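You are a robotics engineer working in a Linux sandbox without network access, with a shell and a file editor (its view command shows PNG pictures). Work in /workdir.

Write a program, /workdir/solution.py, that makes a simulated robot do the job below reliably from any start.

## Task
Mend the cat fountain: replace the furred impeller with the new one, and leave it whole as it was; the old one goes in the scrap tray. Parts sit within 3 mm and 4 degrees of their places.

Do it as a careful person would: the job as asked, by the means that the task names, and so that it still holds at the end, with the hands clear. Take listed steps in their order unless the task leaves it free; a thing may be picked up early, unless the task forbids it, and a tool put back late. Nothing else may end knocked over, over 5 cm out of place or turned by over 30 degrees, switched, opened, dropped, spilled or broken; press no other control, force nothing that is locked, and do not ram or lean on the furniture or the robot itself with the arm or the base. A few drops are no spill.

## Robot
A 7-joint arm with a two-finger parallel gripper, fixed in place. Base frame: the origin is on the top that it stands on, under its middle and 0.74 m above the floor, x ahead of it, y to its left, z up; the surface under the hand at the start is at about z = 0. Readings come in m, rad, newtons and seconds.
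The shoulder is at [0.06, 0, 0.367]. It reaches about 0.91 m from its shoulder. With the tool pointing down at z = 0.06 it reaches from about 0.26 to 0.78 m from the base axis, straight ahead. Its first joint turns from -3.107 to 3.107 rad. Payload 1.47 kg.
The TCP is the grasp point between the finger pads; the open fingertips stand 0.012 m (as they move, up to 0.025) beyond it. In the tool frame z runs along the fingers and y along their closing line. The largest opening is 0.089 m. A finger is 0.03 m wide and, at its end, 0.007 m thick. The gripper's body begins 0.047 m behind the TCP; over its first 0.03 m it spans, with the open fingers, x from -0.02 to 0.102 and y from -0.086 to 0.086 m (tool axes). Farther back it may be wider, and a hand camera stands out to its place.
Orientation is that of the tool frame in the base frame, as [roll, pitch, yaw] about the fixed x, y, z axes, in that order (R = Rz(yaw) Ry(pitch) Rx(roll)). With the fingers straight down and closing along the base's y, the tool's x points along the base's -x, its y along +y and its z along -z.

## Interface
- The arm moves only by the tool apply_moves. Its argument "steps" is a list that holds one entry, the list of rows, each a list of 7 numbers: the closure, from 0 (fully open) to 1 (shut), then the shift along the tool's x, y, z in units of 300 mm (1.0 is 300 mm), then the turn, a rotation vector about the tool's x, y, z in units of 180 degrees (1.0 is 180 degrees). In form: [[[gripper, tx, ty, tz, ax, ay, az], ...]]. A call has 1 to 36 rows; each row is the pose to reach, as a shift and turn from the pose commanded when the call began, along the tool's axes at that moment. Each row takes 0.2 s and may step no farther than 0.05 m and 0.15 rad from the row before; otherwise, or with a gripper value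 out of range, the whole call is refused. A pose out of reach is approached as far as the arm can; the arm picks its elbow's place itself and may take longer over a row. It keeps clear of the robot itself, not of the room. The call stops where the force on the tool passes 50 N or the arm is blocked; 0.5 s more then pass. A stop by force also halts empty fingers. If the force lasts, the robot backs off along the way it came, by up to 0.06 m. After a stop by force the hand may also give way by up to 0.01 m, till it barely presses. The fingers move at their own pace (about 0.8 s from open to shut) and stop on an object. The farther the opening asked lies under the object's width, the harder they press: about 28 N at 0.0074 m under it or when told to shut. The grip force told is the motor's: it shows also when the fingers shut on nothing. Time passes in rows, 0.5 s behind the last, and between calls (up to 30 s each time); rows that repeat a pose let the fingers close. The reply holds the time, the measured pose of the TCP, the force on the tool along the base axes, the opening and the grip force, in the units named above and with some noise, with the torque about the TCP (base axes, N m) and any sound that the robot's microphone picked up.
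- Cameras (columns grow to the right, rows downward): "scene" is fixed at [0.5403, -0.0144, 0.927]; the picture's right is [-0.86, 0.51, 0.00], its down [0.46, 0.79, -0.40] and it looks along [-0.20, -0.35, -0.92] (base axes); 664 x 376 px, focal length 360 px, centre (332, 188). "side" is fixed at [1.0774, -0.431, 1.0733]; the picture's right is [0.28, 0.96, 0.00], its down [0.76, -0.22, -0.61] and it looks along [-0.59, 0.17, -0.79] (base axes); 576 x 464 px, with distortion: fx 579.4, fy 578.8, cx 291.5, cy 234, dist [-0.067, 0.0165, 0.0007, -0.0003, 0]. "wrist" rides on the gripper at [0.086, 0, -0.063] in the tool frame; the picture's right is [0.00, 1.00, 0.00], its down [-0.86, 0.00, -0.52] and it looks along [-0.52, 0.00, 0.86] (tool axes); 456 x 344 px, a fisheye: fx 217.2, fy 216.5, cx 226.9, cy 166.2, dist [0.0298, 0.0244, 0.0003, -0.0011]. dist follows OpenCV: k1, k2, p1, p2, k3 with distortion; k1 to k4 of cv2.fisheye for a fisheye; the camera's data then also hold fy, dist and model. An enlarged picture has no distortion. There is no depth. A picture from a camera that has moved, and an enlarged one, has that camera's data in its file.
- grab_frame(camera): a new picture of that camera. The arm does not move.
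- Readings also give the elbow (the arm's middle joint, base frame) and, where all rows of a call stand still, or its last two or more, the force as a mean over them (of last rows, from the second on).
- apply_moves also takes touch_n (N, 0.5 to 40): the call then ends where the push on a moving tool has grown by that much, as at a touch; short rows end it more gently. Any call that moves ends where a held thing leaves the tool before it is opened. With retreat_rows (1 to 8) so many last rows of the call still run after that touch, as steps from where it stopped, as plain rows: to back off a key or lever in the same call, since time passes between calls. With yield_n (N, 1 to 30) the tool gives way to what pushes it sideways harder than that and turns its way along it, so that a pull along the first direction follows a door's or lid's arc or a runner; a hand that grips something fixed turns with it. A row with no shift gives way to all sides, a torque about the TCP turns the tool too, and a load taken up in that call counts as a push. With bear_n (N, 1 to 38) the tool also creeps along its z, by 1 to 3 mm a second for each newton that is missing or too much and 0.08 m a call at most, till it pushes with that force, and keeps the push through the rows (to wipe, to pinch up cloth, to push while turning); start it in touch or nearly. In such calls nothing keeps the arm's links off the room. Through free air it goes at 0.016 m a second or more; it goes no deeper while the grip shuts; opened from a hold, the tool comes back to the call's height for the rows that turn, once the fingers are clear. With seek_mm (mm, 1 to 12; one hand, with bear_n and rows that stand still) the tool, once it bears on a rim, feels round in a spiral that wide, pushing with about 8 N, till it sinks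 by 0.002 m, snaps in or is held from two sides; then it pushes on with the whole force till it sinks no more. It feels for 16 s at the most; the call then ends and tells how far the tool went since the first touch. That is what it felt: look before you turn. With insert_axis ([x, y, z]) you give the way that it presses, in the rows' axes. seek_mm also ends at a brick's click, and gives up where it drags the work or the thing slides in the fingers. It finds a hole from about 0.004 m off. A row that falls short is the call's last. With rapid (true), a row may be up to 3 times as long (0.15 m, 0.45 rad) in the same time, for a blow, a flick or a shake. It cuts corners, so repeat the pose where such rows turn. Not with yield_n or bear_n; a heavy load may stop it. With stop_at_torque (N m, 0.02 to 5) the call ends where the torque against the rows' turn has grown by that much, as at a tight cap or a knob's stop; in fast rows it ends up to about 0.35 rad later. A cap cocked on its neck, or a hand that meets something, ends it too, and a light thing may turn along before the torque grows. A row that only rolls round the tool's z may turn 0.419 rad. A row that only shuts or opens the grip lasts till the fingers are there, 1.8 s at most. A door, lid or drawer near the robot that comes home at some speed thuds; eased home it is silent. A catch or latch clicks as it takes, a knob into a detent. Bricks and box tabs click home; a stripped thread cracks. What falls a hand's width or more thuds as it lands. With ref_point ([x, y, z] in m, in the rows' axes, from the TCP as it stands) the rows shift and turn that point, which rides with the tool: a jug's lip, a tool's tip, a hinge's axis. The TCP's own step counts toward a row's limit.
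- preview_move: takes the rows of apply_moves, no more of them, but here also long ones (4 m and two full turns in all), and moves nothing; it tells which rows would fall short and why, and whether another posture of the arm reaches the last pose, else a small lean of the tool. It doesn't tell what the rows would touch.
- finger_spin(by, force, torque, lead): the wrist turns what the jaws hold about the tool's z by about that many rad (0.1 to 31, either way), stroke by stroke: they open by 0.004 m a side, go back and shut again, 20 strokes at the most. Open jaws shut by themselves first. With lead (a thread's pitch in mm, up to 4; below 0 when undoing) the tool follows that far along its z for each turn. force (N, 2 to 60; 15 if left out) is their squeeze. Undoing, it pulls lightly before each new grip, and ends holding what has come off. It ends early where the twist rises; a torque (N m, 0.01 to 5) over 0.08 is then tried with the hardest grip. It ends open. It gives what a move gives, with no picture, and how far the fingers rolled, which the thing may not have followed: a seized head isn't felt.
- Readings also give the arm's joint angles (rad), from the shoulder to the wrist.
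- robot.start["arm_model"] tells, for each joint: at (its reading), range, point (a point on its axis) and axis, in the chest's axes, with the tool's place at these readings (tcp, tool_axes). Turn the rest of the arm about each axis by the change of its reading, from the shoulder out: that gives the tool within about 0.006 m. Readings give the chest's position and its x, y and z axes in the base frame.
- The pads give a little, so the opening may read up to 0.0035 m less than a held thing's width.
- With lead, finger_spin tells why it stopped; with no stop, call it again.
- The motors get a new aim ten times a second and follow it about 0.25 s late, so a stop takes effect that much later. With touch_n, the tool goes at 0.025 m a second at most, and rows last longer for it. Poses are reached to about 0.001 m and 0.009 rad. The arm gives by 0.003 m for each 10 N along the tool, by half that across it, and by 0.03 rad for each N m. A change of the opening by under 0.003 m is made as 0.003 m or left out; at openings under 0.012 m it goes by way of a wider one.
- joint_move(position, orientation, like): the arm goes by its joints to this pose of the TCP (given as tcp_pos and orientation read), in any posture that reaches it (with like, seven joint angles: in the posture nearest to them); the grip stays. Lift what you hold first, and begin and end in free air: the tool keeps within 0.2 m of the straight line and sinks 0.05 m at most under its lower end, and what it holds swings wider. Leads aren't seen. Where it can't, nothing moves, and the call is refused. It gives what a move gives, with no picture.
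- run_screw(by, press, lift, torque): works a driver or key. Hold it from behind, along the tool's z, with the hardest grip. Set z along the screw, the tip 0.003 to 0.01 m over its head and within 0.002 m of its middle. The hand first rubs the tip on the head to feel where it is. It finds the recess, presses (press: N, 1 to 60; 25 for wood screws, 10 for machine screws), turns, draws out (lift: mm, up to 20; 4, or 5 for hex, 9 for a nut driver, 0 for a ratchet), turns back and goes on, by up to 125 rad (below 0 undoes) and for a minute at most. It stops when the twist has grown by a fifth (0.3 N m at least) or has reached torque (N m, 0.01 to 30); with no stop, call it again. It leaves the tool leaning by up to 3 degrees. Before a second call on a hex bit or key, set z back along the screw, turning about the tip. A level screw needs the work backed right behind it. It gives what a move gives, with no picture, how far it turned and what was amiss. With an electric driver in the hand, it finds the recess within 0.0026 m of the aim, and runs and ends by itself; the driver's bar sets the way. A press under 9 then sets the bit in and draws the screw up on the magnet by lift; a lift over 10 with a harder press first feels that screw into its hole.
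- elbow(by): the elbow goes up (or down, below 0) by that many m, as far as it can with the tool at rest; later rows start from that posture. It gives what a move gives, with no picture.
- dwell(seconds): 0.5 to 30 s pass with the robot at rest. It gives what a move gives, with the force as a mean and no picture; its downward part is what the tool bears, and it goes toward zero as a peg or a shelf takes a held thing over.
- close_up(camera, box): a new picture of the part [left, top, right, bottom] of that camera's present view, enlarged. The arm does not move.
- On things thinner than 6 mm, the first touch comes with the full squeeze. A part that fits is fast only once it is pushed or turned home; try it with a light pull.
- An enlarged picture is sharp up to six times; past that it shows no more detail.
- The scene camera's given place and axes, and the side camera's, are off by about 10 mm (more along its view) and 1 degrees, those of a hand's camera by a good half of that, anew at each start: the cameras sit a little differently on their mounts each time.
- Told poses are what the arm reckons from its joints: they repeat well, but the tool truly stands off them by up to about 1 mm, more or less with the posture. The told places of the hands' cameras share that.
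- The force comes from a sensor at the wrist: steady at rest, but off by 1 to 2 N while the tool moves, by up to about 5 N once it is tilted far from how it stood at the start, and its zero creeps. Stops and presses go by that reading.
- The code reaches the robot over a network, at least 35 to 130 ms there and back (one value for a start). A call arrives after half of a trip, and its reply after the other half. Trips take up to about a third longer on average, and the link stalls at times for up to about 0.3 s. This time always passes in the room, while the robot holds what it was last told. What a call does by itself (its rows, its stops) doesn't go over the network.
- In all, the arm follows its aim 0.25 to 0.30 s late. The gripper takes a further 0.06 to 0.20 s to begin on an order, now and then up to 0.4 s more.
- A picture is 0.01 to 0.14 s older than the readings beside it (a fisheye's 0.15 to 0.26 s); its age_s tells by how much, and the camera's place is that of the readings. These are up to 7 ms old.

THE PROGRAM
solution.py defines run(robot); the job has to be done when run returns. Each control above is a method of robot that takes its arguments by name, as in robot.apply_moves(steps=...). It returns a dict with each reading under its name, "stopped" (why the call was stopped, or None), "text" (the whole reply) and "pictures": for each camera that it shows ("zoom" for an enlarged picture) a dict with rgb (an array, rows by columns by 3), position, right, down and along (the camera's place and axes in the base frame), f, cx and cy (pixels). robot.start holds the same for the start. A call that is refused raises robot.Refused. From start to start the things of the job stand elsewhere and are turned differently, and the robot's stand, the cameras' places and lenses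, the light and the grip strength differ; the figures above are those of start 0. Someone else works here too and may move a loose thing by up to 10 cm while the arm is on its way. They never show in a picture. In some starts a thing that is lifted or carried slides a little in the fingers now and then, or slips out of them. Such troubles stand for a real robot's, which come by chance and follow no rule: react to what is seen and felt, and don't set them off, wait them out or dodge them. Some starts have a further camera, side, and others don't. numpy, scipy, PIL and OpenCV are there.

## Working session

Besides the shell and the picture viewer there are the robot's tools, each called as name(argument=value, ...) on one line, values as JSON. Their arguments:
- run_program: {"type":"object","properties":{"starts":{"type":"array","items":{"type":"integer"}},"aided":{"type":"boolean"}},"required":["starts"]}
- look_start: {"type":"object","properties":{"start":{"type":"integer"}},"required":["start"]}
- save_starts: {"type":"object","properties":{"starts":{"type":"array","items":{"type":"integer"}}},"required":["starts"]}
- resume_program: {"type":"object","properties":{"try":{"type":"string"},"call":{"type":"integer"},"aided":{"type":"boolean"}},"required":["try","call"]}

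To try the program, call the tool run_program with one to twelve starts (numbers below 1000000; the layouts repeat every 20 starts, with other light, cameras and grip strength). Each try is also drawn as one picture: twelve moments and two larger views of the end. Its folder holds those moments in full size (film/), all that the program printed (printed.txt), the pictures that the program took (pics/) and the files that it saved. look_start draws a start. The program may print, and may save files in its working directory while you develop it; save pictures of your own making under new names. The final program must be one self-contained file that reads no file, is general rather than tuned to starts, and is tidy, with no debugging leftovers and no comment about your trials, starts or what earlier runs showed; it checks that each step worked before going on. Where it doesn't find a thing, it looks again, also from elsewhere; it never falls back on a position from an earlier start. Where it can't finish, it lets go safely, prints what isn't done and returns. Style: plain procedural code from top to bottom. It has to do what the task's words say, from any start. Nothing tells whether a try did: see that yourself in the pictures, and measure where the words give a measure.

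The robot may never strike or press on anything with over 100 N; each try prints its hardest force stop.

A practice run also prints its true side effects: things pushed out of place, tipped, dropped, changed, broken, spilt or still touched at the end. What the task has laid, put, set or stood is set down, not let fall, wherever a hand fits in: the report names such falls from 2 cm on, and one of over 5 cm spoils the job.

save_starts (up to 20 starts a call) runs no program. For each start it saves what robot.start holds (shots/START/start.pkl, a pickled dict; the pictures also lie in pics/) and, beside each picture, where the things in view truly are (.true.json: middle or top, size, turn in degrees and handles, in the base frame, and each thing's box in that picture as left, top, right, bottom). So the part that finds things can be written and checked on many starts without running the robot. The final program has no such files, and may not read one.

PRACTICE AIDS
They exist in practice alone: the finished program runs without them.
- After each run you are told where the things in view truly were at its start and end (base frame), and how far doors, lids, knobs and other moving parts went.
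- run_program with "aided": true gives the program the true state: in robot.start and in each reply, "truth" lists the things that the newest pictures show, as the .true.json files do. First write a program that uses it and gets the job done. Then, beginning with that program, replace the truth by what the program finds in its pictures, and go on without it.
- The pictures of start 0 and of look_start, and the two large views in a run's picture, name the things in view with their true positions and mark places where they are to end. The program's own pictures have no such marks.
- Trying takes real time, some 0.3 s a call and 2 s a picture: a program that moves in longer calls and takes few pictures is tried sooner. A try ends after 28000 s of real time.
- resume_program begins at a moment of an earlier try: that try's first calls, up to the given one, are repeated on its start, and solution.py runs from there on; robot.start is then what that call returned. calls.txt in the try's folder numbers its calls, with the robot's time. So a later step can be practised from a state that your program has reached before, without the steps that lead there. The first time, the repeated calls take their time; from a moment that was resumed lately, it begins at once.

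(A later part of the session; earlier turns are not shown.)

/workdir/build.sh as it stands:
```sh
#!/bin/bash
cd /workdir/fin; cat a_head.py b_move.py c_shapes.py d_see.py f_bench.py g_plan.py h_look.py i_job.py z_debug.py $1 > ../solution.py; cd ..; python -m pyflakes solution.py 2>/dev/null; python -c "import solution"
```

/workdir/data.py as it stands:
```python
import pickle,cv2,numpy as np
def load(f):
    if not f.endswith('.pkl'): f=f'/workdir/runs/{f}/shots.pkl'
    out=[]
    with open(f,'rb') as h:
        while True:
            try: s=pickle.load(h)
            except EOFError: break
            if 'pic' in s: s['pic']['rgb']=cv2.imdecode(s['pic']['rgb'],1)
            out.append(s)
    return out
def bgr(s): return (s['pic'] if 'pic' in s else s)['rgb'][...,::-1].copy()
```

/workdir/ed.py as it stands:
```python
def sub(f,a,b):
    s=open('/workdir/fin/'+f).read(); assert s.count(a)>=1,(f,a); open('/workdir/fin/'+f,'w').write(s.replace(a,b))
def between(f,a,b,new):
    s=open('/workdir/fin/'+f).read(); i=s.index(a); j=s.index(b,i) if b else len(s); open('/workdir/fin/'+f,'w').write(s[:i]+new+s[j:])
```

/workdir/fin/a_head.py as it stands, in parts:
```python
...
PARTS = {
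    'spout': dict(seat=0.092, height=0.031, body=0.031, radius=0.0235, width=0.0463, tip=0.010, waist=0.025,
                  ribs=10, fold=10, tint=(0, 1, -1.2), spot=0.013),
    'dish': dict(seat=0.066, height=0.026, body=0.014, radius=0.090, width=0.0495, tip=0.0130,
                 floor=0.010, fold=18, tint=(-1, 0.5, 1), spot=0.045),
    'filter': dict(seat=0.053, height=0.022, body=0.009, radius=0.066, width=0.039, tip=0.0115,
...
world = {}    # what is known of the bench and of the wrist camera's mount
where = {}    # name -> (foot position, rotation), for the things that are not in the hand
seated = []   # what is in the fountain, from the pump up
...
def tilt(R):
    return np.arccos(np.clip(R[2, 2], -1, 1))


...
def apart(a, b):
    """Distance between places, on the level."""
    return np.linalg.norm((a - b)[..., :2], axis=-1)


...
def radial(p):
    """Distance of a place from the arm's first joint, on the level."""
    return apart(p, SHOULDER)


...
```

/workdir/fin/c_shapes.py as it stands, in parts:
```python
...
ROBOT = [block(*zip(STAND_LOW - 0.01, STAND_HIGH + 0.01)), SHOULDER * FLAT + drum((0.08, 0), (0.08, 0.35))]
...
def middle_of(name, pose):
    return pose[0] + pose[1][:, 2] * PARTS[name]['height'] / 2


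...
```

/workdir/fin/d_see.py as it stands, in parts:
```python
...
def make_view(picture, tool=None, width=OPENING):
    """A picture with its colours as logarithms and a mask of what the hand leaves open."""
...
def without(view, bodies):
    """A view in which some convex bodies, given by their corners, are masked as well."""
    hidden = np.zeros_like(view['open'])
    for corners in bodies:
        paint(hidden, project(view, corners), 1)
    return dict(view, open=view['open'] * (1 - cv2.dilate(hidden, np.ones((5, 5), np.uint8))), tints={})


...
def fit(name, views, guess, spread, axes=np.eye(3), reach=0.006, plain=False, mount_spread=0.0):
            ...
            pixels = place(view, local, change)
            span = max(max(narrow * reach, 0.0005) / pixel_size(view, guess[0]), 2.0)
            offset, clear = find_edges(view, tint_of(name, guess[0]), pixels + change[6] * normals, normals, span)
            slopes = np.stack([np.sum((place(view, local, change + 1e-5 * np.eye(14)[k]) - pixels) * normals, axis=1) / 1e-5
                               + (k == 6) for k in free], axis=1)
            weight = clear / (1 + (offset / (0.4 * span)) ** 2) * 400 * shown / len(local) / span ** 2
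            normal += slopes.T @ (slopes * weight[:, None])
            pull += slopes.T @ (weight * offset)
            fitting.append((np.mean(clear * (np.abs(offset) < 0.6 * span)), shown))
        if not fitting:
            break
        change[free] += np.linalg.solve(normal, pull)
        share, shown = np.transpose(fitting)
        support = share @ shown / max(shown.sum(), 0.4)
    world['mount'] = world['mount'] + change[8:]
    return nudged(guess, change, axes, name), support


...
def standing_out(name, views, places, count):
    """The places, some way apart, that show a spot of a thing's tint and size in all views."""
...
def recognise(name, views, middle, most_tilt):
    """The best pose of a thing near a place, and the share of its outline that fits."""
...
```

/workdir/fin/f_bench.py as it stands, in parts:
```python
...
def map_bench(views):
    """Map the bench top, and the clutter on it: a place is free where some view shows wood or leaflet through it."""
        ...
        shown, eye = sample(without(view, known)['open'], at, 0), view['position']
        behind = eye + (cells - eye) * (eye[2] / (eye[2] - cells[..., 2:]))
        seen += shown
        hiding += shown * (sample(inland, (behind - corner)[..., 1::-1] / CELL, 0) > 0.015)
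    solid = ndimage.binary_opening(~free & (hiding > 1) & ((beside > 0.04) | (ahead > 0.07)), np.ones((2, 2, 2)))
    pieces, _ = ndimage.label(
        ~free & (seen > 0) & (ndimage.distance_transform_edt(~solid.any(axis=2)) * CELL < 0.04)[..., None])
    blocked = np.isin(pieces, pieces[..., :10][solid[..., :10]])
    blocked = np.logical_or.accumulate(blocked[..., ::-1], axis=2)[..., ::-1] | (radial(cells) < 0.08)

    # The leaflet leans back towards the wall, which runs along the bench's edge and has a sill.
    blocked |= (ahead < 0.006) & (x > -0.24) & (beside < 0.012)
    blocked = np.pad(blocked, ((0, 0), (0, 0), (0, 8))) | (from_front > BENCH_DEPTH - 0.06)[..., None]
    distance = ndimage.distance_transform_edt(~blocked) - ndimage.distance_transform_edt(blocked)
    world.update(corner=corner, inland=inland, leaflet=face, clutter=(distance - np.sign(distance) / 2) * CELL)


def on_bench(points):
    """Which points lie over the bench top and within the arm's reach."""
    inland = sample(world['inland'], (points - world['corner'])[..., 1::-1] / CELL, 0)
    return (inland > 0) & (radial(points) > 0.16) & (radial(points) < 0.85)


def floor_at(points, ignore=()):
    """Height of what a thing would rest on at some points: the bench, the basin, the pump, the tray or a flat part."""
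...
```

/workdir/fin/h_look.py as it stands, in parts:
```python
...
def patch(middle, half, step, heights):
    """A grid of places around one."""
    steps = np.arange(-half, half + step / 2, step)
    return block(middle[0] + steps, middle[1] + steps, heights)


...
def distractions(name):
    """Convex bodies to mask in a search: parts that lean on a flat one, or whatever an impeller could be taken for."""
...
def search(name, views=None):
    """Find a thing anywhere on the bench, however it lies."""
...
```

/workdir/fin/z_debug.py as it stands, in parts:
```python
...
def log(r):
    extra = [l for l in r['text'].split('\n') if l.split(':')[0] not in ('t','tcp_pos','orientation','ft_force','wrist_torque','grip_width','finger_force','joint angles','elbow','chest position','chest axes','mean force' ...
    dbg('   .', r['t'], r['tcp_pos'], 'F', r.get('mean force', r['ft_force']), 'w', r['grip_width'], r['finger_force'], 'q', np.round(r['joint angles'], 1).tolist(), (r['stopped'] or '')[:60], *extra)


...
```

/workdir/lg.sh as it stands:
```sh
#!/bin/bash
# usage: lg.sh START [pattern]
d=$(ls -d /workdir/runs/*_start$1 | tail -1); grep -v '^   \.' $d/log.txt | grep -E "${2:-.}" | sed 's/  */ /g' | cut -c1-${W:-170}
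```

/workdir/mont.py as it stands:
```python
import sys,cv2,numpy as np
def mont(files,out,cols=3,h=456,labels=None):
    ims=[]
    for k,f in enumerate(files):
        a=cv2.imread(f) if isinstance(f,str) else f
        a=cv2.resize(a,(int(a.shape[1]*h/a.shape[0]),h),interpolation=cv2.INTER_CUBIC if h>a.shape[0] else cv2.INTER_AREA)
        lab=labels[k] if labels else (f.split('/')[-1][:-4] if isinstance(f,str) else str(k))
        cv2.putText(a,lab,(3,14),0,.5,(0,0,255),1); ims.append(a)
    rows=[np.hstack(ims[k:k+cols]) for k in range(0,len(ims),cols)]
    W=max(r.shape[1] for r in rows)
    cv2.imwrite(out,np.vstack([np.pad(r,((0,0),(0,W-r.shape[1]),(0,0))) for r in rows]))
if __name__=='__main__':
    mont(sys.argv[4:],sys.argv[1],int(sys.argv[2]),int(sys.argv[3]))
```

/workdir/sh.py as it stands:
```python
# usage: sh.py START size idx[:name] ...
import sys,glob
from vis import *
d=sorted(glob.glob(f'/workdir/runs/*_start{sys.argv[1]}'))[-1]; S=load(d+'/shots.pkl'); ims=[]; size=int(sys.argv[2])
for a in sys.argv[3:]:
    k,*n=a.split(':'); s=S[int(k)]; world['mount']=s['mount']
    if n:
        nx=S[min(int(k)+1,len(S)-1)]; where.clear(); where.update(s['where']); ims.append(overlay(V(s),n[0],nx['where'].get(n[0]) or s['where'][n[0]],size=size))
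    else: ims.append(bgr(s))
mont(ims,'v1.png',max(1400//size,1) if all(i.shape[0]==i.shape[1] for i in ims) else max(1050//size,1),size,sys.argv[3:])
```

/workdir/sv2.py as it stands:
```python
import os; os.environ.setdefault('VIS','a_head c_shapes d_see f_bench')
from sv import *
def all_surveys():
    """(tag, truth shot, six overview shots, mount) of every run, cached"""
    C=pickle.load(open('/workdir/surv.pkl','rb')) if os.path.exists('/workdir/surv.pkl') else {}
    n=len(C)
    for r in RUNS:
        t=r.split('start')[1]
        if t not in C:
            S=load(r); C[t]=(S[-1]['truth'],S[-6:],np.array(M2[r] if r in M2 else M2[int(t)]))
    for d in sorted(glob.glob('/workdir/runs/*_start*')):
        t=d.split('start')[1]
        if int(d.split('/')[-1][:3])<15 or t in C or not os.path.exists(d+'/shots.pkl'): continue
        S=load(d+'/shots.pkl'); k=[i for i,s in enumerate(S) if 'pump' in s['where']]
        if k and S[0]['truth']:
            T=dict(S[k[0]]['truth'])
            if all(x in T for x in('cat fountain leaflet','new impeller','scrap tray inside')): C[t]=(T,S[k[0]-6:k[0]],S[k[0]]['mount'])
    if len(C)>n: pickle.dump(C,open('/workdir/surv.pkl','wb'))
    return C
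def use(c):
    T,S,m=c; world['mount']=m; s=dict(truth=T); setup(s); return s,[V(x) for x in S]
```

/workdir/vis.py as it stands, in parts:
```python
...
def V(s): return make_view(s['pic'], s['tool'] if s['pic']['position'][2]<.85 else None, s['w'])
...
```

View /workdir/v1.png

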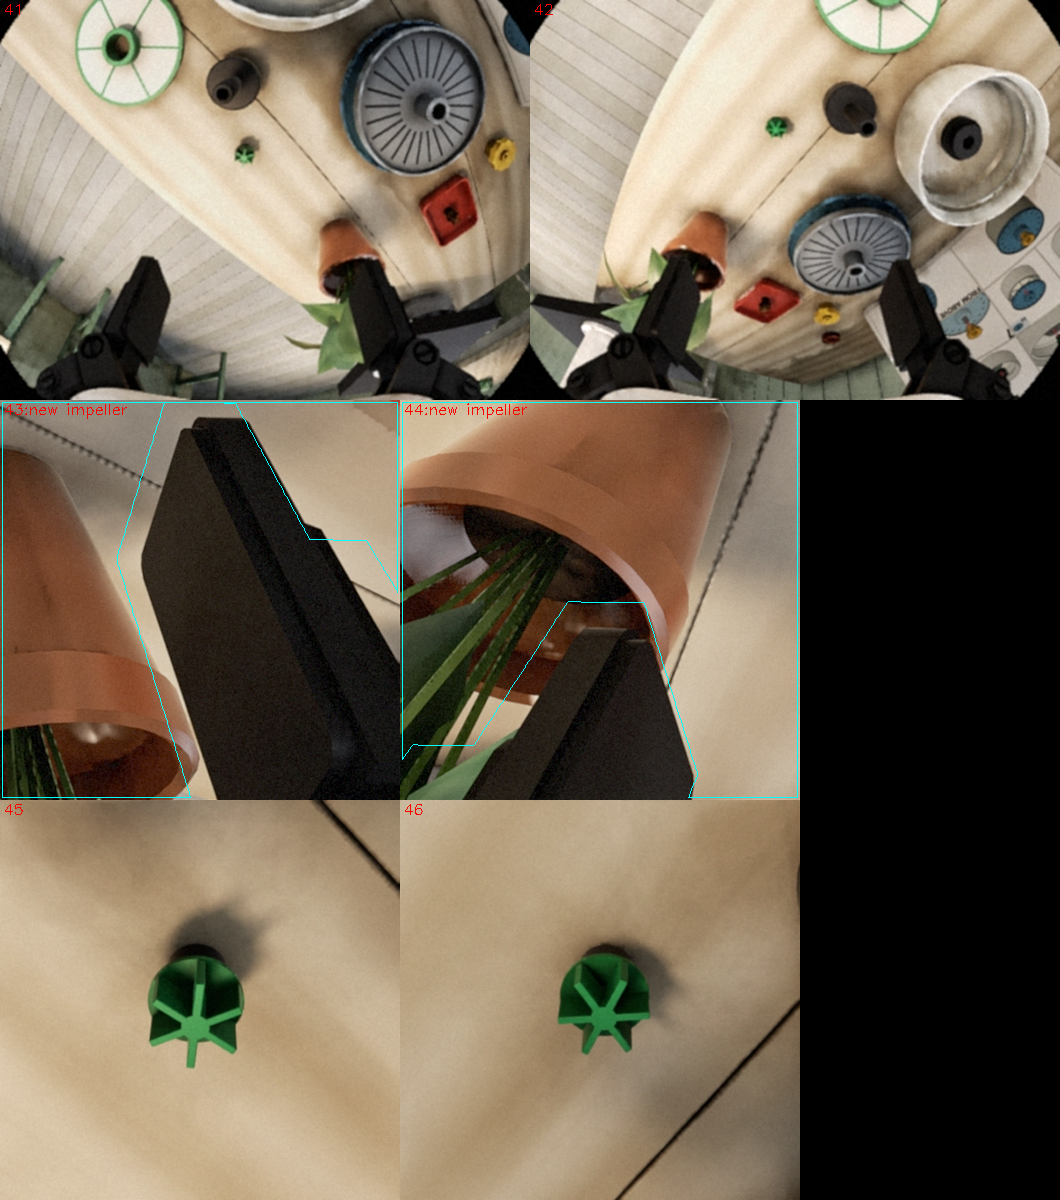

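```bash
cd /workdir && cat t_rec.py; python - <<'E'
import glob,re,numpy as np
T={};F={}
for d in sorted(glob.glob('runs/0*_start*')):
    if int(d[5:8])<18: continue
    try: L=open(d+'/log.txt').read().split('\n')
    except: continue
    last=None
    for l in L:
        m=re.search(r'#(\d+)\] search ([a-z ]+) \[[^\]]*\] best (\S+) ERR(\??) \[([^\]]*)\]',l)
        if m:
            key=(m.group(2),m.group(3),m.group(5))
            if key==last: continue
            last=key
            er=np.linalg.norm(np.array(m.group(5).split(),float)); s=float(m.group(3))
            (T if er<12 else F).setdefault(m.group(2),[]).append((s,d[5:],m.group(1),round(er)))
for n in T:
    a=np.array([x[0] for x in T[n]]); print(n,'true',len(a),np.percentile(a,[0,5,10,25,50]).round(2),' false',sorted([x for x in F.get(n,[]) if x[0]>.42],reverse=True)[:7])
E
```

```text
import os,sys,glob,re,time; os.environ['VIS']='a_head c_shapes d_see f_bench g_plan h_look'
from vis import *
import vis
from multiprocessing import Pool
from collections import Counter
def collect():
    out=[]
    for d in sorted(glob.glob('/workdir/runs/0[12]*')):
        if not os.path.exists(d+'/world.pkl') or int(d.split('/')[-1][:3])<18: continue
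        L=open(d+'/log.txt').read(); ev=[(int(m.group(1)),m.group(2),np.array(m.group(3).split(),float)) for m in re.finditer(r'#(\d+)\] search (spout|cover|old impeller|new impeller|tray|pump) \[([^]]*)\]',L)]
        if not ev: continue
        S=load(d+'/shots.pkl'); n=Counter()
        for k,name,m in ev:
            key={'pump':'basin','tray':'scrap tray'}.get(name,name)
            if key not in S[k]['seen']+S[k-1]['seen']: continue
            t=S[k]['truth'][key]; c=np.array(t['centre'])
            if name=='pump': c[2]=.0135
            if apart(c,m)>.04 or abs(c[2]-m[2])>.04: continue
            if k<18 and int(d.split('/')[-1][:3])!=22: continue
            n[name,t.get('tilt')]+=1
            if n[name,t.get('tilt')]<=3: out.append((d.split('/')[-1],k,name,m,c,t.get('tilt',0),S[k-1:k+1]))
    return out
def old(name,close,middle,most):
    around=patch(middle,0.02,0.002,[PARTS[name]['height']/2] if not most else middle[2]+np.arange(-12,13)*0.003)
    sp=standing_out(name,close,around[around[:,2]>0.004],1)
    return recognise(name,close,sp[0],most) if sp else (None,0)
def one(c):
    tag,k,name,m,tr,tl,S=c; where.clear(); where.update(S[0]['where']); [where.pop(o) for o in list(where) if o!=name and 'imp' in o and apart(where[o][0],tr)<.01]; world['mount']=S[0]['mount']; seated[:]=['pump']
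    close=[without(V(s),distractions(name)) for s in S]; most=0 if name in('tray','pump') else np.pi; t=time.time()
    pose,sup=(old if os.environ.get('OLD') else recognise)(name,close,m,most)
    err=np.linalg.norm(middle_of(name,pose)-tr) if pose else 1; dt=abs(np.degrees(tilt(pose[1]))-tl) if pose else 0
    ok=err<.007 and dt<15 and sup>.45
    if not ok: print(tag,k,name,'tilt',tl,'off',np.round((m-tr)*1000),'sup %.2f err %.0f dt %.0f'%(sup,err*1000,dt),flush=True)
    return name,ok,time.time()-t,sup
if __name__=='__main__':
    if not os.path.exists('rec.pkl'): pickle.dump(collect(),open('rec.pkl','wb'))
    C=[c for c in pickle.load(open('rec.pkl','rb')) if c[2] in (sys.argv[1:] or [c[2]])]
    with Pool(2) as P: R=P.map(one,C,1)
    for n in sorted({r[0] for r in R}): X=np.array([r[1:] for r in R if r[0]==n]); print(n,int(X[:,0].sum()),'/',len(X),'%.1fs'%X[:,1].mean(),'sup %.2f'%X[:,2].mean())
tray true 72 [0.72 0.75 0.77 0.81 0.85]  false []
new impeller true 119 [0.44 0.45 0.48 0.64 0.73]  false [(0.64, '026_start129', '44', 273)]
filter true 21 [0.73 0.79 0.79 0.82 0.88]  false [(0.51, '024_start236', '95', 143), (0.43, '024_start236', '69', 116)]
pump true 1 [0.88 0.88 0.88 0.88 0.88]  false []
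spout true 18 [0.77 0.77 0.78 0.8  0.84]  false [(0.53, '021_start207', '22', 18)]
cover true 12 [0.49 0.53 0.58 0.69 0.76]  false []
dish true 38 [0.57 0.6  0.61 0.61 0.64]  false []
carrier true 37 [0.36 0.42 0.93 0.97 0.98]  false []
old impeller true 4 [0.49 0.5  0.5  0.53 0.57]  false [(0.88, '021_start204', '59', 383), (0.84, '021_start208', '60', 294), (0.71, '021_start208', '83', 452), (0.62, '022_start214', '58', 371), (0.62, '021_start201', '68', 310), (0.59, '022_start214', '41', 370), (0.57, '021_start208', '55', 121)]
```

```bash
cd /workdir && python - <<'E'
import glob,re,numpy as np
A=[];B=[]
for d in sorted(glob.glob('runs/0*_start*')):
    if int(d[5:8])<22: continue
    try: L=open(d+'/log.txt').read()
    except: continue
    i=L.index('plan spout'); 
    ev=re.findall(r'search new impeller \[[^\]]*\] best (\S+) ERR\?? \[([^\]]*)\].*tilt (\S+)',L[:i]); A.append((len(ev),float(ev[0][0]),d[5:]))
    B+=[(d[5:],e[0],e[2]) for e in re.findall(r'search new impeller \[[^\]]*\] best (\S+) ERR\?? \[([^\]]*)\].*tilt (\S+)',L[i:])]
print(sorted(A,key=lambda a:a[1])[:8], max(A)); 
import itertools
print([k for k,_ in itertools.groupby(B)])
E
python t_rec.py
```

```text
[(5, 0.13, '023_start220'), (4, 0.53, '024_start238'), (4, 0.56, '022_start218'), (4, 0.56, '025_start238'), (2, 0.6, '022_start216'), (1, 0.66, '023_start227'), (1, 0.67, '022_start213'), (1, 0.69, '023_start229')] (5, 0.13, '023_start220')
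[('022_start213', '0.40', '6/0'), ('022_start213', '0.55', '4/0'), ('023_start220', '0.87', '1/0'), ('023_start222', '0.71', '92/90'), ('023_start225', '0.77', '90/90'), ('023_start225', '0.64', '81/75'), ('023_start225', '0.71', '83/75'), ('023_start225', '0.67', '81/75'), ('023_start225', '0.68', '81/75'), ('023_start225', '0.62', '81/75'), ('023_start225', '0.60', '81/75'), ('023_start225', '0.66', '81/75'), ('023_start225', '0.63', '81/75'), ('023_start225', '0.68', '81/75'), ('023_start225', '0.61', '81/75'), ('023_start228', '0.88', '90/90'), ('026_start129', '0.64', '136/0'), ('026_start129', '0.87', '0/0'), ('026_start135', '0.77', '1/0')]
021_start201 54 old impeller tilt 180 off [-2. -6. 12.] sup 0.09 err 31 dt 63
022_start212 55 cover tilt 70 off [ 34.  12. -24.] sup 0.19 err 57 dt 63
022_start213 45 new impeller tilt 0 off [-1. -4. -4.] sup 0.42 err 2 dt 2
022_start218 12 tray tilt 0 off [-8.  5.  0.] sup 0.86 err 7 dt 0
cover 7 / 8 3.2s sup 0.66
new impeller 26 / 27 3.7s sup 0.71
old impeller 6 / 7 6.0s sup 0.58
pump 1 / 1 0.1s sup 0.88
spout 13 / 13 3.0s sup 0.83
tray 9 / 10 0.8s sup 0.87
```

```bash
cd /workdir && ./lg.sh 238 'search' | head -6; ./lg.sh 220 'search' | head -8; ./lg.sh 216 search | head -4; python sh.py 238 340 13:"new impeller" 14:"new impeller" 15 16 17 18 19 20
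```

```text
[57.1 #12] search tray [ 0.054 -0.176 0.011] best 0.84 ERR [0.8 -0.2 1.4] yaw 0 tilt 1/0
[70.7 #14] search new impeller [ 0.244 -0.256 0.014] best 0.56 ERR [0.1 -0.7 0.9] yaw 2 tilt 3/0
[88.4 #16] search new impeller [ 0.249 -0.266 0.05 ] best 0.56 ERR [0.1 -0.7 0.9] yaw 2 tilt 3/0
[100.4 #18] search new impeller [ 0.149 -0.166 0.026] best 0.56 ERR [0.1 -0.7 0.9] yaw 2 tilt 3/0
[116.7 #20] search new impeller [ 0.049 -0.221 0.026] best 0.56 ERR [0.1 -0.7 0.9] yaw 2 tilt 3/0
[230.5 #37] search filter [ 0.568 -0.454 0.03 ] best 0.83 ERR [-0.4 -2.5 -0.7] yaw -1 tilt 12/11
[67.4 #12] search tray [ 0.19 -0.097 0.011] best 0.78 ERR [-0.7 -0.3 3.3] yaw 0 tilt 1/0
[87.4 #14] search new impeller [0.205 0.188 0.062] best 0.13 ERR [-461.2 356.2 35.7] yaw 5 tilt 112/0
[97.3 #16] search new impeller [0.185 0.208 0.026] best 0.13 ERR [-461.2 356.2 35.7] yaw 5 tilt 112/0
[107.4 #18] search new impeller [0.22 0.173 0.086] best 0.13 ERR [-461.2 356.2 35.7] yaw 5 tilt 112/0
[117.3 #20] search new impeller [0.235 0.158 0.11 ] best 0.33 ERR [-512.6 390.9 62.7] yaw -8 tilt 140/0
[150.8 #28] search new impeller [ 0.635 -0.212 0.014] best 0.81 ERR [-0.7 -0.6 2.6] yaw 1 tilt 0/0
[403.5 #60] search new impeller [ 0.634 -0.213 0.014] best 0.87 ERR [0.1 -0.7 3.8] yaw 1 tilt 1/0
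[509.1 #74] search carrier [ 0.355 -0.197 0.03 ] best 0.97 ERR [0.0 0.2 0.7] yaw 0 tilt 1/0
[58.2 #12] search tray [ 0.083 -0.328 0.011] best 0.91 ERR [1.0 0.8 -1.2] yaw -0 tilt 0/0
[68.1 #14] search new impeller [ 0.438 -0.598 0.014] best 0.60 ERR [-0.8 0.4 -2.6] yaw 2 tilt 1/0
[79.4 #16] search new impeller [ 0.438 -0.588 0.038] best 0.71 ERR [-0.3 0.8 0.4] yaw 3 tilt 1/0
[191.3 #31] search filter [ 0.562 -0.502 0.03 ] best 0.84 ERR [-0.3 0.6 -0.2] yaw 1 tilt 11/11Traceback (most recent call last):
  File "/workdir/sh.py", line 8, in <module>
    nx=S[min(int(k)+1,len(S)-1)]; where.clear(); where.update(s['where']); ims.append(overlay(V(s),n[0],nx['where'].get(n[0]) or s['where'][n[0]],size=size))
                                                                                                                                 ~~~~~~~~~~^^^^^^
KeyError: 'new impeller'
```

View /workdir/v1.png

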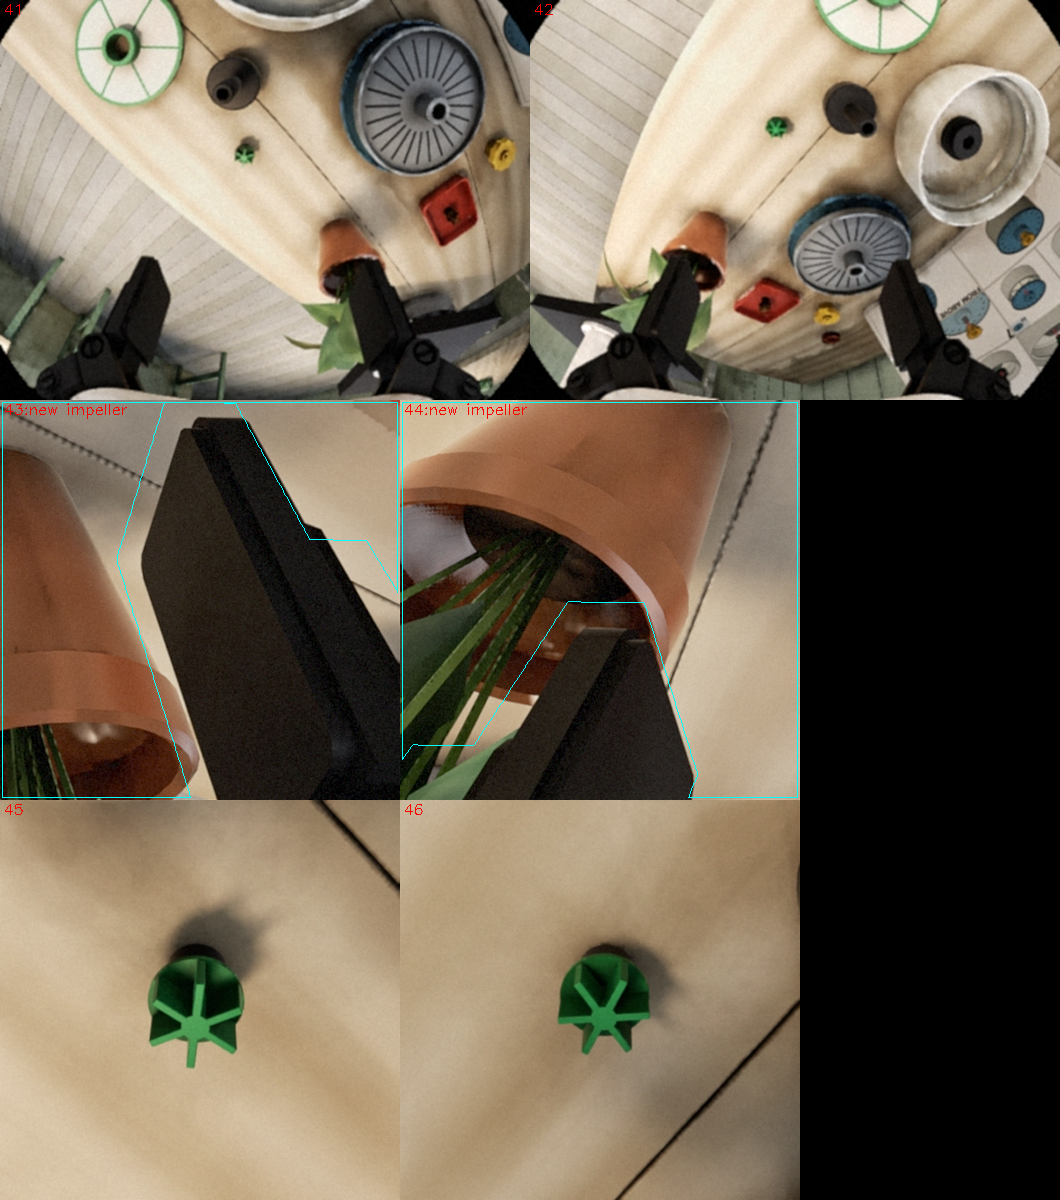

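```bash
cd /workdir && cat vis.py; cat t_map.py; python sh.py 238 340 13 14 15 16 17 18 19 20
```

```text
import os
_ns=globals()
for _f in os.environ.get('VIS','a_head c_shapes d_see').split():
    exec(compile(open(f'/workdir/fin/{_f}.py').read(),f'/workdir/fin/{_f}.py','exec'),_ns)
from data import *
from mont import mont
world['mount']=np.zeros(6)
def V(s): return make_view(s['pic'], s['tool'] if s['pic']['position'][2]<.85 else None, s['w'])
def tpose(s,name):
    t=s['truth'][{'pump':'basin','tray':'scrap tray'}.get(name,name)]; h=.072 if name=='pump' else PARTS[name]['height']
    return np.array(t['centre'])-UP*h/2, rot_z(np.radians(t['yaw']))
def overlay(view,name,pose,scale=None,crop=True,mask=True,size=456):
    X,N,_=outline(view,name,pose); px=project(view,pose[0]+X@pose[1].T)
    im=view['rgb'][...,::-1].copy()
    if crop and len(px):
        c=(px.min(0)+px.max(0))/2; h=np.ptp(px,axis=0).max()*.6+4
    else: c=np.array(im.shape[1::-1])/2; h=im.shape[1]/2
    k=size/(2*h); M=np.array([[k,0,size/2-k*c[0]],[0,k,size/2-k*c[1]]])
    o=cv2.warpAffine(im,M,(size,size),flags=cv2.INTER_CUBIC)
    o=(255*(o/255.)**.7).astype(np.uint8)
    if mask:
        m=cv2.warpAffine(view['open']*255,M,(size,size))>127
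        cv2.drawContours(o,cv2.findContours(m.astype(np.uint8),cv2.RETR_LIST,cv2.CHAIN_APPROX_NONE)[0],-1,(255,255,0),1)
    if len(px):
        off,cl=find_edges(view,tint_of(name,pose[0]),px,N,2.0)
        for q,g in zip(px@M[:,:2].T+M[:,2],(np.abs(off)<1.2)&(cl>.5)):
            cv2.circle(o,tuple(int(round(v*16)) for v in q),14,(255,0,255) if g else (0,0,255),-1,cv2.LINE_AA,4)
    return o
from sv2 import *
import sys,time,json
from multiprocessing import Pool
cv2.setNumThreads(1)
C=all_surveys()
def scene_pic(t):
    f=sorted(glob.glob(f'/workdir/runs/*_start{t}/pics/000_scene.json'))[-1]; p=json.load(open(f))
    p={k:(np.array(v) if isinstance(v,list) else v) for k,v in p.items()}; p['rgb']=cv2.imread(f[:-4]+'png')[...,::-1].copy(); return p
def gain(pic,g):
    return dict(pic,rgb=np.clip(pic['rgb']*g,0,255).astype(np.uint8))
def one(a):
    t,g=a; T,S,m=C[t]; S=[dict(x,pic=gain(x['pic'],g)) for x in S]
    s,W=use((T,S,m)); world['scene']=make_view(scene_pic(t))
    try: map_bench(W)
    except Exception as e: return a,None,repr(e),None
    occ,table=true_occ(s); G=world['corner']+CELL*np.moveaxis(np.indices(GRID),0,-1)
    near=(apart(G,where['pump'][0])<.42); gap=true_gap(s)(G); b,tc,Rt,c,Rl=frames(s); L=(G-tc)@Rt
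    front=near&table[...,None]&(((G-c)@Rl)[...,1]>0)&(radial(G)>.2)
    miss=(occ&(world['clutter'][...,:30]>.015)&(((G-c)@Rl)[...,1]>-.02)&(G[...,2]>.02)).sum()
    false=((world['clutter'][...,:30]<0)&(gap>.04)&front).any(2).sum()
    out=ndimage.distance_transform_edt(~table)*CELL
    over=(out*(world['inland']>0)*near[...,0]).max()
    lost=((world['inland']==0)&front[...,0]&(ndimage.distance_transform_edt(table)>3)).sum()
    return a,map_pic(s,2),'miss %d false %d over %.0f lost %d'%(miss,false,over*100,lost),(dict(world),miss,false,over,lost)
if __name__=='__main__':
    gs=[float(x) for x in os.environ.get('G','1').split()]; T=sys.argv[1:] or list(C)
    with Pool(int(os.environ.get('J',4))) as P: R=P.map(one,[(t,g) for g in gs for t in T])
    bad=[r for r in R if r[1] is None or r[3][1]>45 or r[3][2]>200 or r[3][3]>.035 or r[3][4]>150]
    for r in bad: print(r[0],r[2])
    print('sum',np.sum([r[3][1:] for r in R if r[3]],0),len(bad),'of',len(R))
    show=[r for r in (R if len(R)<=14 or not bad else bad) if r[1] is not None][:28]
    mont([r[1] for r in show],'v1.png',7,200,['%s %.1f'%r[0] for r in show])
    if not sys.argv[1:]: pickle.dump({r[0][0]:{k:v for k,v in r[3][0].items() if k!='scene'} for r in R if r[0][1]==1 and r[3]},open('maps.pkl','wb'))
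```

View /workdir/v1.png

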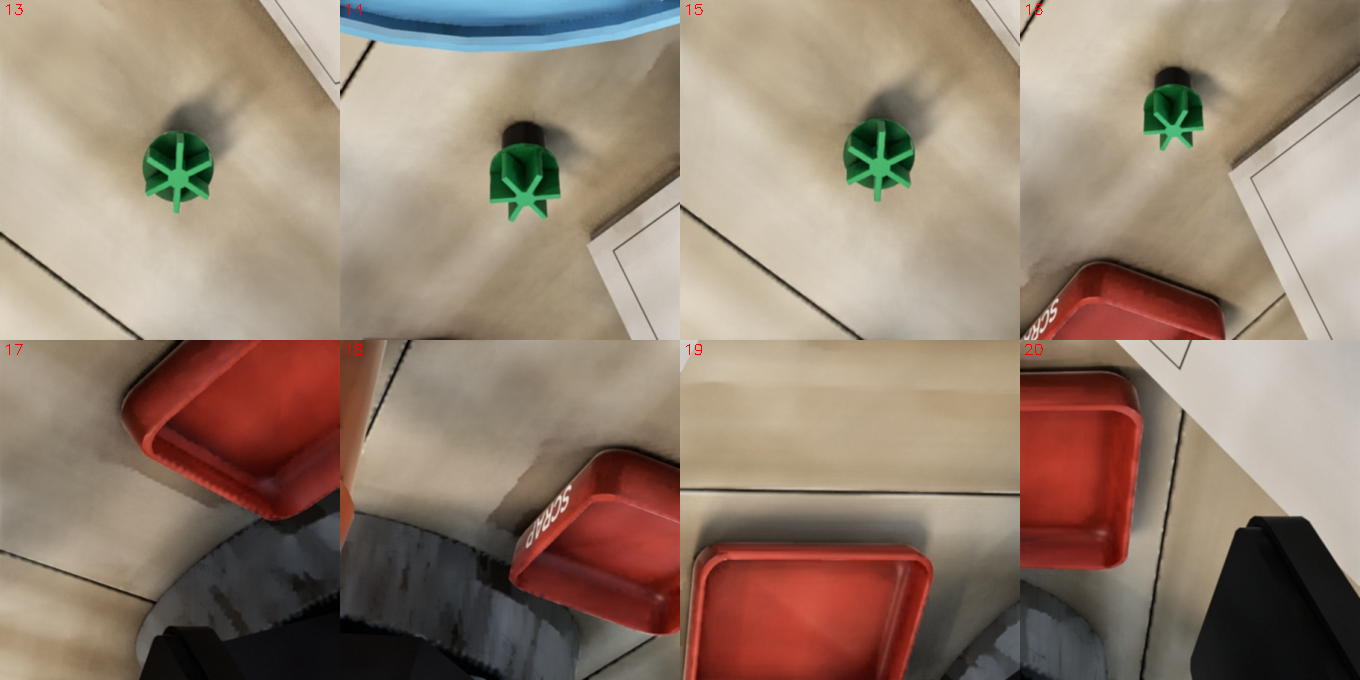

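```bash
cd /workdir && cat > t_rec2.py <<'E'
import os,sys,glob,re,time; os.environ['VIS']='a_head c_shapes d_see f_bench g_plan h_look'
from vis import *
from multiprocessing import Pool
from collections import Counter
def collect():
    out=[]
    for d in sorted(glob.glob('/workdir/runs/0[23]*')):
        if not os.path.exists(d+'/world.pkl'): continue
        L=open(d+'/log.txt').read(); ev=[(int(m.group(1)),m.group(2),np.array(m.group(3).split(),float)) for m in re.finditer(r'#(\d+)\] search (spout|cover|old impeller|new impeller) \[([^]]*)\]',L)]
        if not ev: continue
        S=load(d+'/shots.pkl'); n=Counter()
        for k,name,m in ev:
            t=S[k]['truth'].get(name); c=np.array(t['centre']) if t else m+1
            true=name in S[k]['seen']+S[k-1]['seen'] and apart(c,m)<.035 and abs(c[2]-m[2])<.03
            if not true and (apart(c,m)<.09): continue
            if true and k<18 and int(d.split('/')[-1][:3])<23: continue
            n[name,true,t and t.get('tilt')]+=1
            if n[name,true,t and t.get('tilt')]<=(2 if true else 4): out.append((d.split('/')[-1],k,name,m,c,t.get('tilt',0) if t else 0,S[k-1:k+1],true))
    return out
def one(c):
    tag,k,name,m,tr,tl,S,true=c; where.clear(); where.update(S[0]['where']); [where.pop(o) for o in list(where) if o!=name and 'imp' in o and apart(where[o][0],tr)<.01]; world['mount']=S[0]['mount']; seated[:]=['pump']
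    close=[without(V(s),distractions(name)) for s in S]
    pose,sup=recognise(name,close,m,np.pi)
    err=np.linalg.norm(middle_of(name,pose)-tr) if pose else 1; dt=abs(np.degrees(tilt(pose[1]))-tl) if pose else 0
    return name,true,err<.007 and dt<15,round(sup,2),tag[:3]+tag[9:],k
if __name__=='__main__':
    if not os.path.exists('rec2.pkl'): pickle.dump(collect(),open('rec2.pkl','wb'))
    C=[c for c in pickle.load(open('rec2.pkl','rb')) if c[2] in (sys.argv[1:] or [c[2]])]
    with Pool(2) as P: R=P.map(one,C,1)
    for n in sorted({r[0] for r in R}):
        ok=[r[3] for r in R if r[0]==n and r[1] and r[2]]; print(n,'right',len(ok),np.percentile(ok,[0,10,25,50]).round(2),'wrong pose',[r[3:] for r in R if r[0]==n and r[1] and not r[2]])
        F=sorted([r[3:] for r in R if r[0]==n and not r[1]],reverse=True); print('   false',len(F),F[:6])
E
time python t_rec2.py
```

```text
cover right 12 [0.46 0.53 0.69 0.75] wrong pose [(np.float64(0.22), '023227', 45)]
   false 7 [(np.float64(0.25), '022212', 61), (np.float64(0.24), '021200', 84), (np.float64(0.23), '022212', 89), (np.float64(0.21), '022212', 75), (np.float64(0.2), '023227', 47), (np.float64(0.19), '021200', 86)]
new impeller right 50 [0.42 0.61 0.72 0.78] wrong pose []
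   false 37 [(np.float64(0.64), '026129', 44), (np.float64(0.5), '021203', 53), (np.float64(0.37), '021203', 55), (np.float64(0.37), '021203', 51), (np.float64(0.36), '021208', 92), (np.float64(0.33), '023220', 20)]
old impeller right 6 [0.6  0.62 0.66 0.68] wrong pose [(np.float64(0.09), '021201', 54)]
   false 27 [(np.float64(0.48), '021204', 45), (np.float64(0.34), '022214', 43), (np.float64(0.33), '023221', 42), (np.float64(0.32), '022215', 45), (np.float64(0.32), '021201', 58), (np.float64(0.32), '021201', 52)]
spout right 15 [0.77 0.79 0.81 0.82] wrong pose []
   false 0 []
real	5m34.295s
user	10m41.838s
sys	0m1.648s
```

```bash
cd /workdir && python - <<'E'
from ed import *
sub('d_see.py', '''            fitting.append((np.mean(clear * (np.abs(offset) < 0.6 * span)), shown))
''', '''            # Each picture may be shifted a little against the others.
            trust = np.sqrt(clear / (1 + (offset / span) ** 2))
            drift = np.linalg.lstsq(normals * trust[:, None], offset * trust, rcond=0.3)[0]
            fitting.append((np.mean(clear * (np.abs(offset - normals @ drift) < 0.6 * span)), shown))
''')
sub('d_see.py', "max(shown.sum(), 0.4)", "max(shown.sum(), 0.4 * min(len(views), 2))")
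E
sed -i 's/round(sup,2)/round(float(sup),2)/' t_rec2.py; time python t_rec2.py
```

```text
cover right 12 [0.44 0.54 0.7  0.77] wrong pose [(0.23, '023227', 45)]
   false 7 [(0.25, '022212', 61), (0.24, '021200', 84), (0.23, '022212', 89), (0.22, '023227', 47), (0.21, '022212', 75), (0.19, '021200', 86)]
new impeller right 50 [0.42 0.72 0.8  0.85] wrong pose []
   false 37 [(0.43, '026129', 44), (0.36, '021208', 92), (0.33, '023220', 20), (0.33, '021204', 70), (0.31, '021201', 87), (0.3, '021208', 98)]
old impeller right 6 [0.59 0.62 0.66 0.72] wrong pose [(0.08, '021201', 54)]
   false 27 [(0.35, '022214', 43), (0.34, '023221', 42), (0.34, '021204', 45), (0.32, '022215', 45), (0.32, '021201', 58), (0.32, '021201', 52)]
spout right 15 [0.79 0.8  0.83 0.85] wrong pose []
   false 0 []
real	4m56.404s
user	9m39.444s
sys	0m2.055s
```

```bash
cd /workdir && python - <<'E'
from ed import *
sub('f_bench.py', '''    blocked = np.logical_or.accumulate(blocked[..., ::-1], axis=2)[..., ::-1] | (radial(cells) < 0.08)
''', '''    blocked = np.logical_or.accumulate(blocked[..., ::-1], axis=2)[..., ::-1]
    pieces, _ = ndimage.label(blocked[..., 6:])
    world['tall'] = [cells[..., 6:, :][pieces == piece] for piece in np.unique(pieces)[1:]]
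    blocked |= radial(cells) < 0.08
''')
E
cat > t_cand.py <<'E'
import os,sys,glob,re,json; os.environ['VIS']='a_head c_shapes d_see f_bench g_plan h_look'
from vis import *
from multiprocessing import Pool
cv2.setNumThreads(1)
def scene_pic(d):
    f=d+'/pics/000_scene.json'; p=json.load(open(f))
    p={k:(np.array(v) if isinstance(v,list) else v) for k,v in p.items()}; p['rgb']=cv2.imread(f[:-4]+'png')[...,::-1].copy(); return p
def one(d):
    L=open(d+'/log.txt').read(); k=int(re.findall(r'#(\d+)\] CALIB',L)[-1]); S=load(d+'/shots.pkl')
    s=S[k+1]; where.clear(); where.update(s['where']); world['mount']=s['mount']; world['scene']=make_view(scene_pic(d))
    views=[V(x) for x in S[k-5:k+1]]; map_bench(views); out=[]
    for name,key in (('tray','scrap tray'),('new impeller','new impeller')):
        T=[x['truth'][key] for x in S if key in x['truth']][0]; c=np.array(T['centre']); part=PARTS[name]
        heights=part['height']/2+np.arange(0,0.001 if name=='tray' else .1,.012)
        places=patch(where['pump'][0],.55,.005,heights); places=places[on_bench(places)]
        for mode in range(3):
            hidden=[*ROBOT,world['leaflet'],*distractions(name)]+(world['tall'] if mode==2 else [])
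            P=places if mode==0 else places[places[:,2]-floor_at(places)<part['height']/2+.03]
            sp=standing_out(name,[without(v,hidden) for v in views],P,8)
            r=[i for i,q in enumerate(sp) if np.linalg.norm(q-c)<(.045 if name=='tray' else .025)]
            out.append(r[0] if r else 9)
    if any(out): print(d[-12:],out,flush=True)
    return out
if __name__=='__main__':
    D=[d for d in sorted(glob.glob('/workdir/runs/0[123]*')) if int(d.split('/')[-1][:3])>=int(sys.argv[1]) and os.path.exists(d+'/world.pkl')]
    with Pool(2) as P: R=np.array(P.map(one,D,1))
    print(len(R),(R>0).sum(0),(R>3).sum(0))
E
time python t_cand.py 18
```

```text
018_start101 [0, 0, 9, 0, 0, 0]
018_start115 [0, 0, 9, 0, 0, 0]
022_start211 [0, 0, 9, 0, 0, 0]
023_start220 [0, 0, 1, 0, 0, 0]
026_start127 [0, 0, 1, 0, 0, 0]
72 [0 0 5 0 0 0] [0 0 3 0 0 0]
real	3m27.114s
user	6m42.523s
sys	0m5.992s
```

```bash
cd /workdir && ./lg.sh 220 | head -16; ls -d runs/*start220; python - <<'E'
import os; os.environ['VIS']='a_head c_shapes d_see f_bench g_plan h_look'
from vis import *
S=load('/workdir/runs/023_start220/shots.pkl')
for k,s in enumerate(S[:30]): print(k,s['tag'],s['truth'].get('new impeller',{}).get('centre'),'new impeller' in s['seen'],end=' | ')
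E
python sh.py 220 340 5 6 7 8 9 10
```

```text
[0.0 #-1] FAULTS [('new impeller', 0.6200909601705263, False, True), ('carrier', 0.519822537780743, True, True)]
[13.5 #0] fountain [ 0.493 -0.314 0.065] sup 0.71
[48.7 #10] CALIB [-4.1 1.8 -9.1 3.1 13.1 -0.7] sup 0.75 ERR [-0.5 0.6 0.2] yaw -0 tilt 0/0
[48.7 #10] travel level 0.289 short 0.007
[62.6 #10] ELBOW [ 0.09 -0.07 0.28] [ 0.09 -0.05 0.28]
[62.6 #11] travel level 0.249 short 0.000
[67.4 #12] search tray [ 0.19 -0.097 0.011] best 0.78 ERR [-0.7 -0.3 3.3] yaw 0 tilt 1/0
[67.4 #12] travel level 0.343 short 0.008
[84.5 #13] travel level 0.163 short 0.000
[87.4 #14] search new impeller [0.205 0.188 0.062] best 0.13 ERR [-461.2 356.2 35.7] yaw 5 tilt 112/0
[87.4 #14] travel level 0.127 short 0.000
[94.3 #15] travel level 0.127 short 0.000
[97.3 #16] search new impeller [0.185 0.208 0.026] best 0.13 ERR [-461.2 356.2 35.7] yaw 5 tilt 112/0
[97.3 #16] travel level 0.186 short 0.000
[104.2 #17] travel level 0.186 short 0.000
[107.4 #18] search new impeller [0.22 0.173 0.086] best 0.13 ERR [-461.2 356.2 35.7] yaw 5 tilt 112/0
runs/023_start220
0 wrist [0.636, -0.213, 0.014] True | 1 wrist [0.636, -0.213, 0.014] True | 2 wrist [0.636, -0.213, 0.014] True | 3 wrist [0.636, -0.213, 0.014] True | 4 wrist [0.636, -0.213, 0.014] True | 5 wrist [0.636, -0.213, 0.014] True | 6 wrist [0.636, -0.213, 0.014] True | 7 wrist [0.636, -0.213, 0.014] True | 8 wrist [0.636, -0.213, 0.014] True | 9 wrist [0.636, -0.213, 0.014] True | 10 wrist [0.636, -0.213, 0.014] True | 11 zoom [0.636, -0.213, 0.014] True | 12 zoom [0.636, -0.213, 0.014] True | 13 zoom [0.636, -0.213, 0.014] True | 14 zoom [0.636, -0.213, 0.014] True | 15 zoom [0.636, -0.213, 0.014] True | 16 zoom [0.636, -0.213, 0.014] True | 17 zoom [0.636, -0.213, 0.014] True | 18 zoom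 [0.636, -0.213, 0.014] True | 19 zoom [0.636, -0.213, 0.014] True | 20 zoom [0.636, -0.213, 0.014] True | 21 wrist [0.636, -0.213, 0.014] True | 22 wrist [0.636, -0.213, 0.014] True | 23 wrist [0.636, -0.213, 0.014] True | 24 wrist [0.636, -0.213, 0.014] True | 25 wrist [0.636, -0.213, 0.014] True | 26 wrist [0.636, -0.213, 0.014] True | 27 zoom [0.636, -0.213, 0.014] True | 28 zoom [0.636, -0.213, 0.014] True | 29 zoom [0.636, -0.213, 0.014] True | 
```

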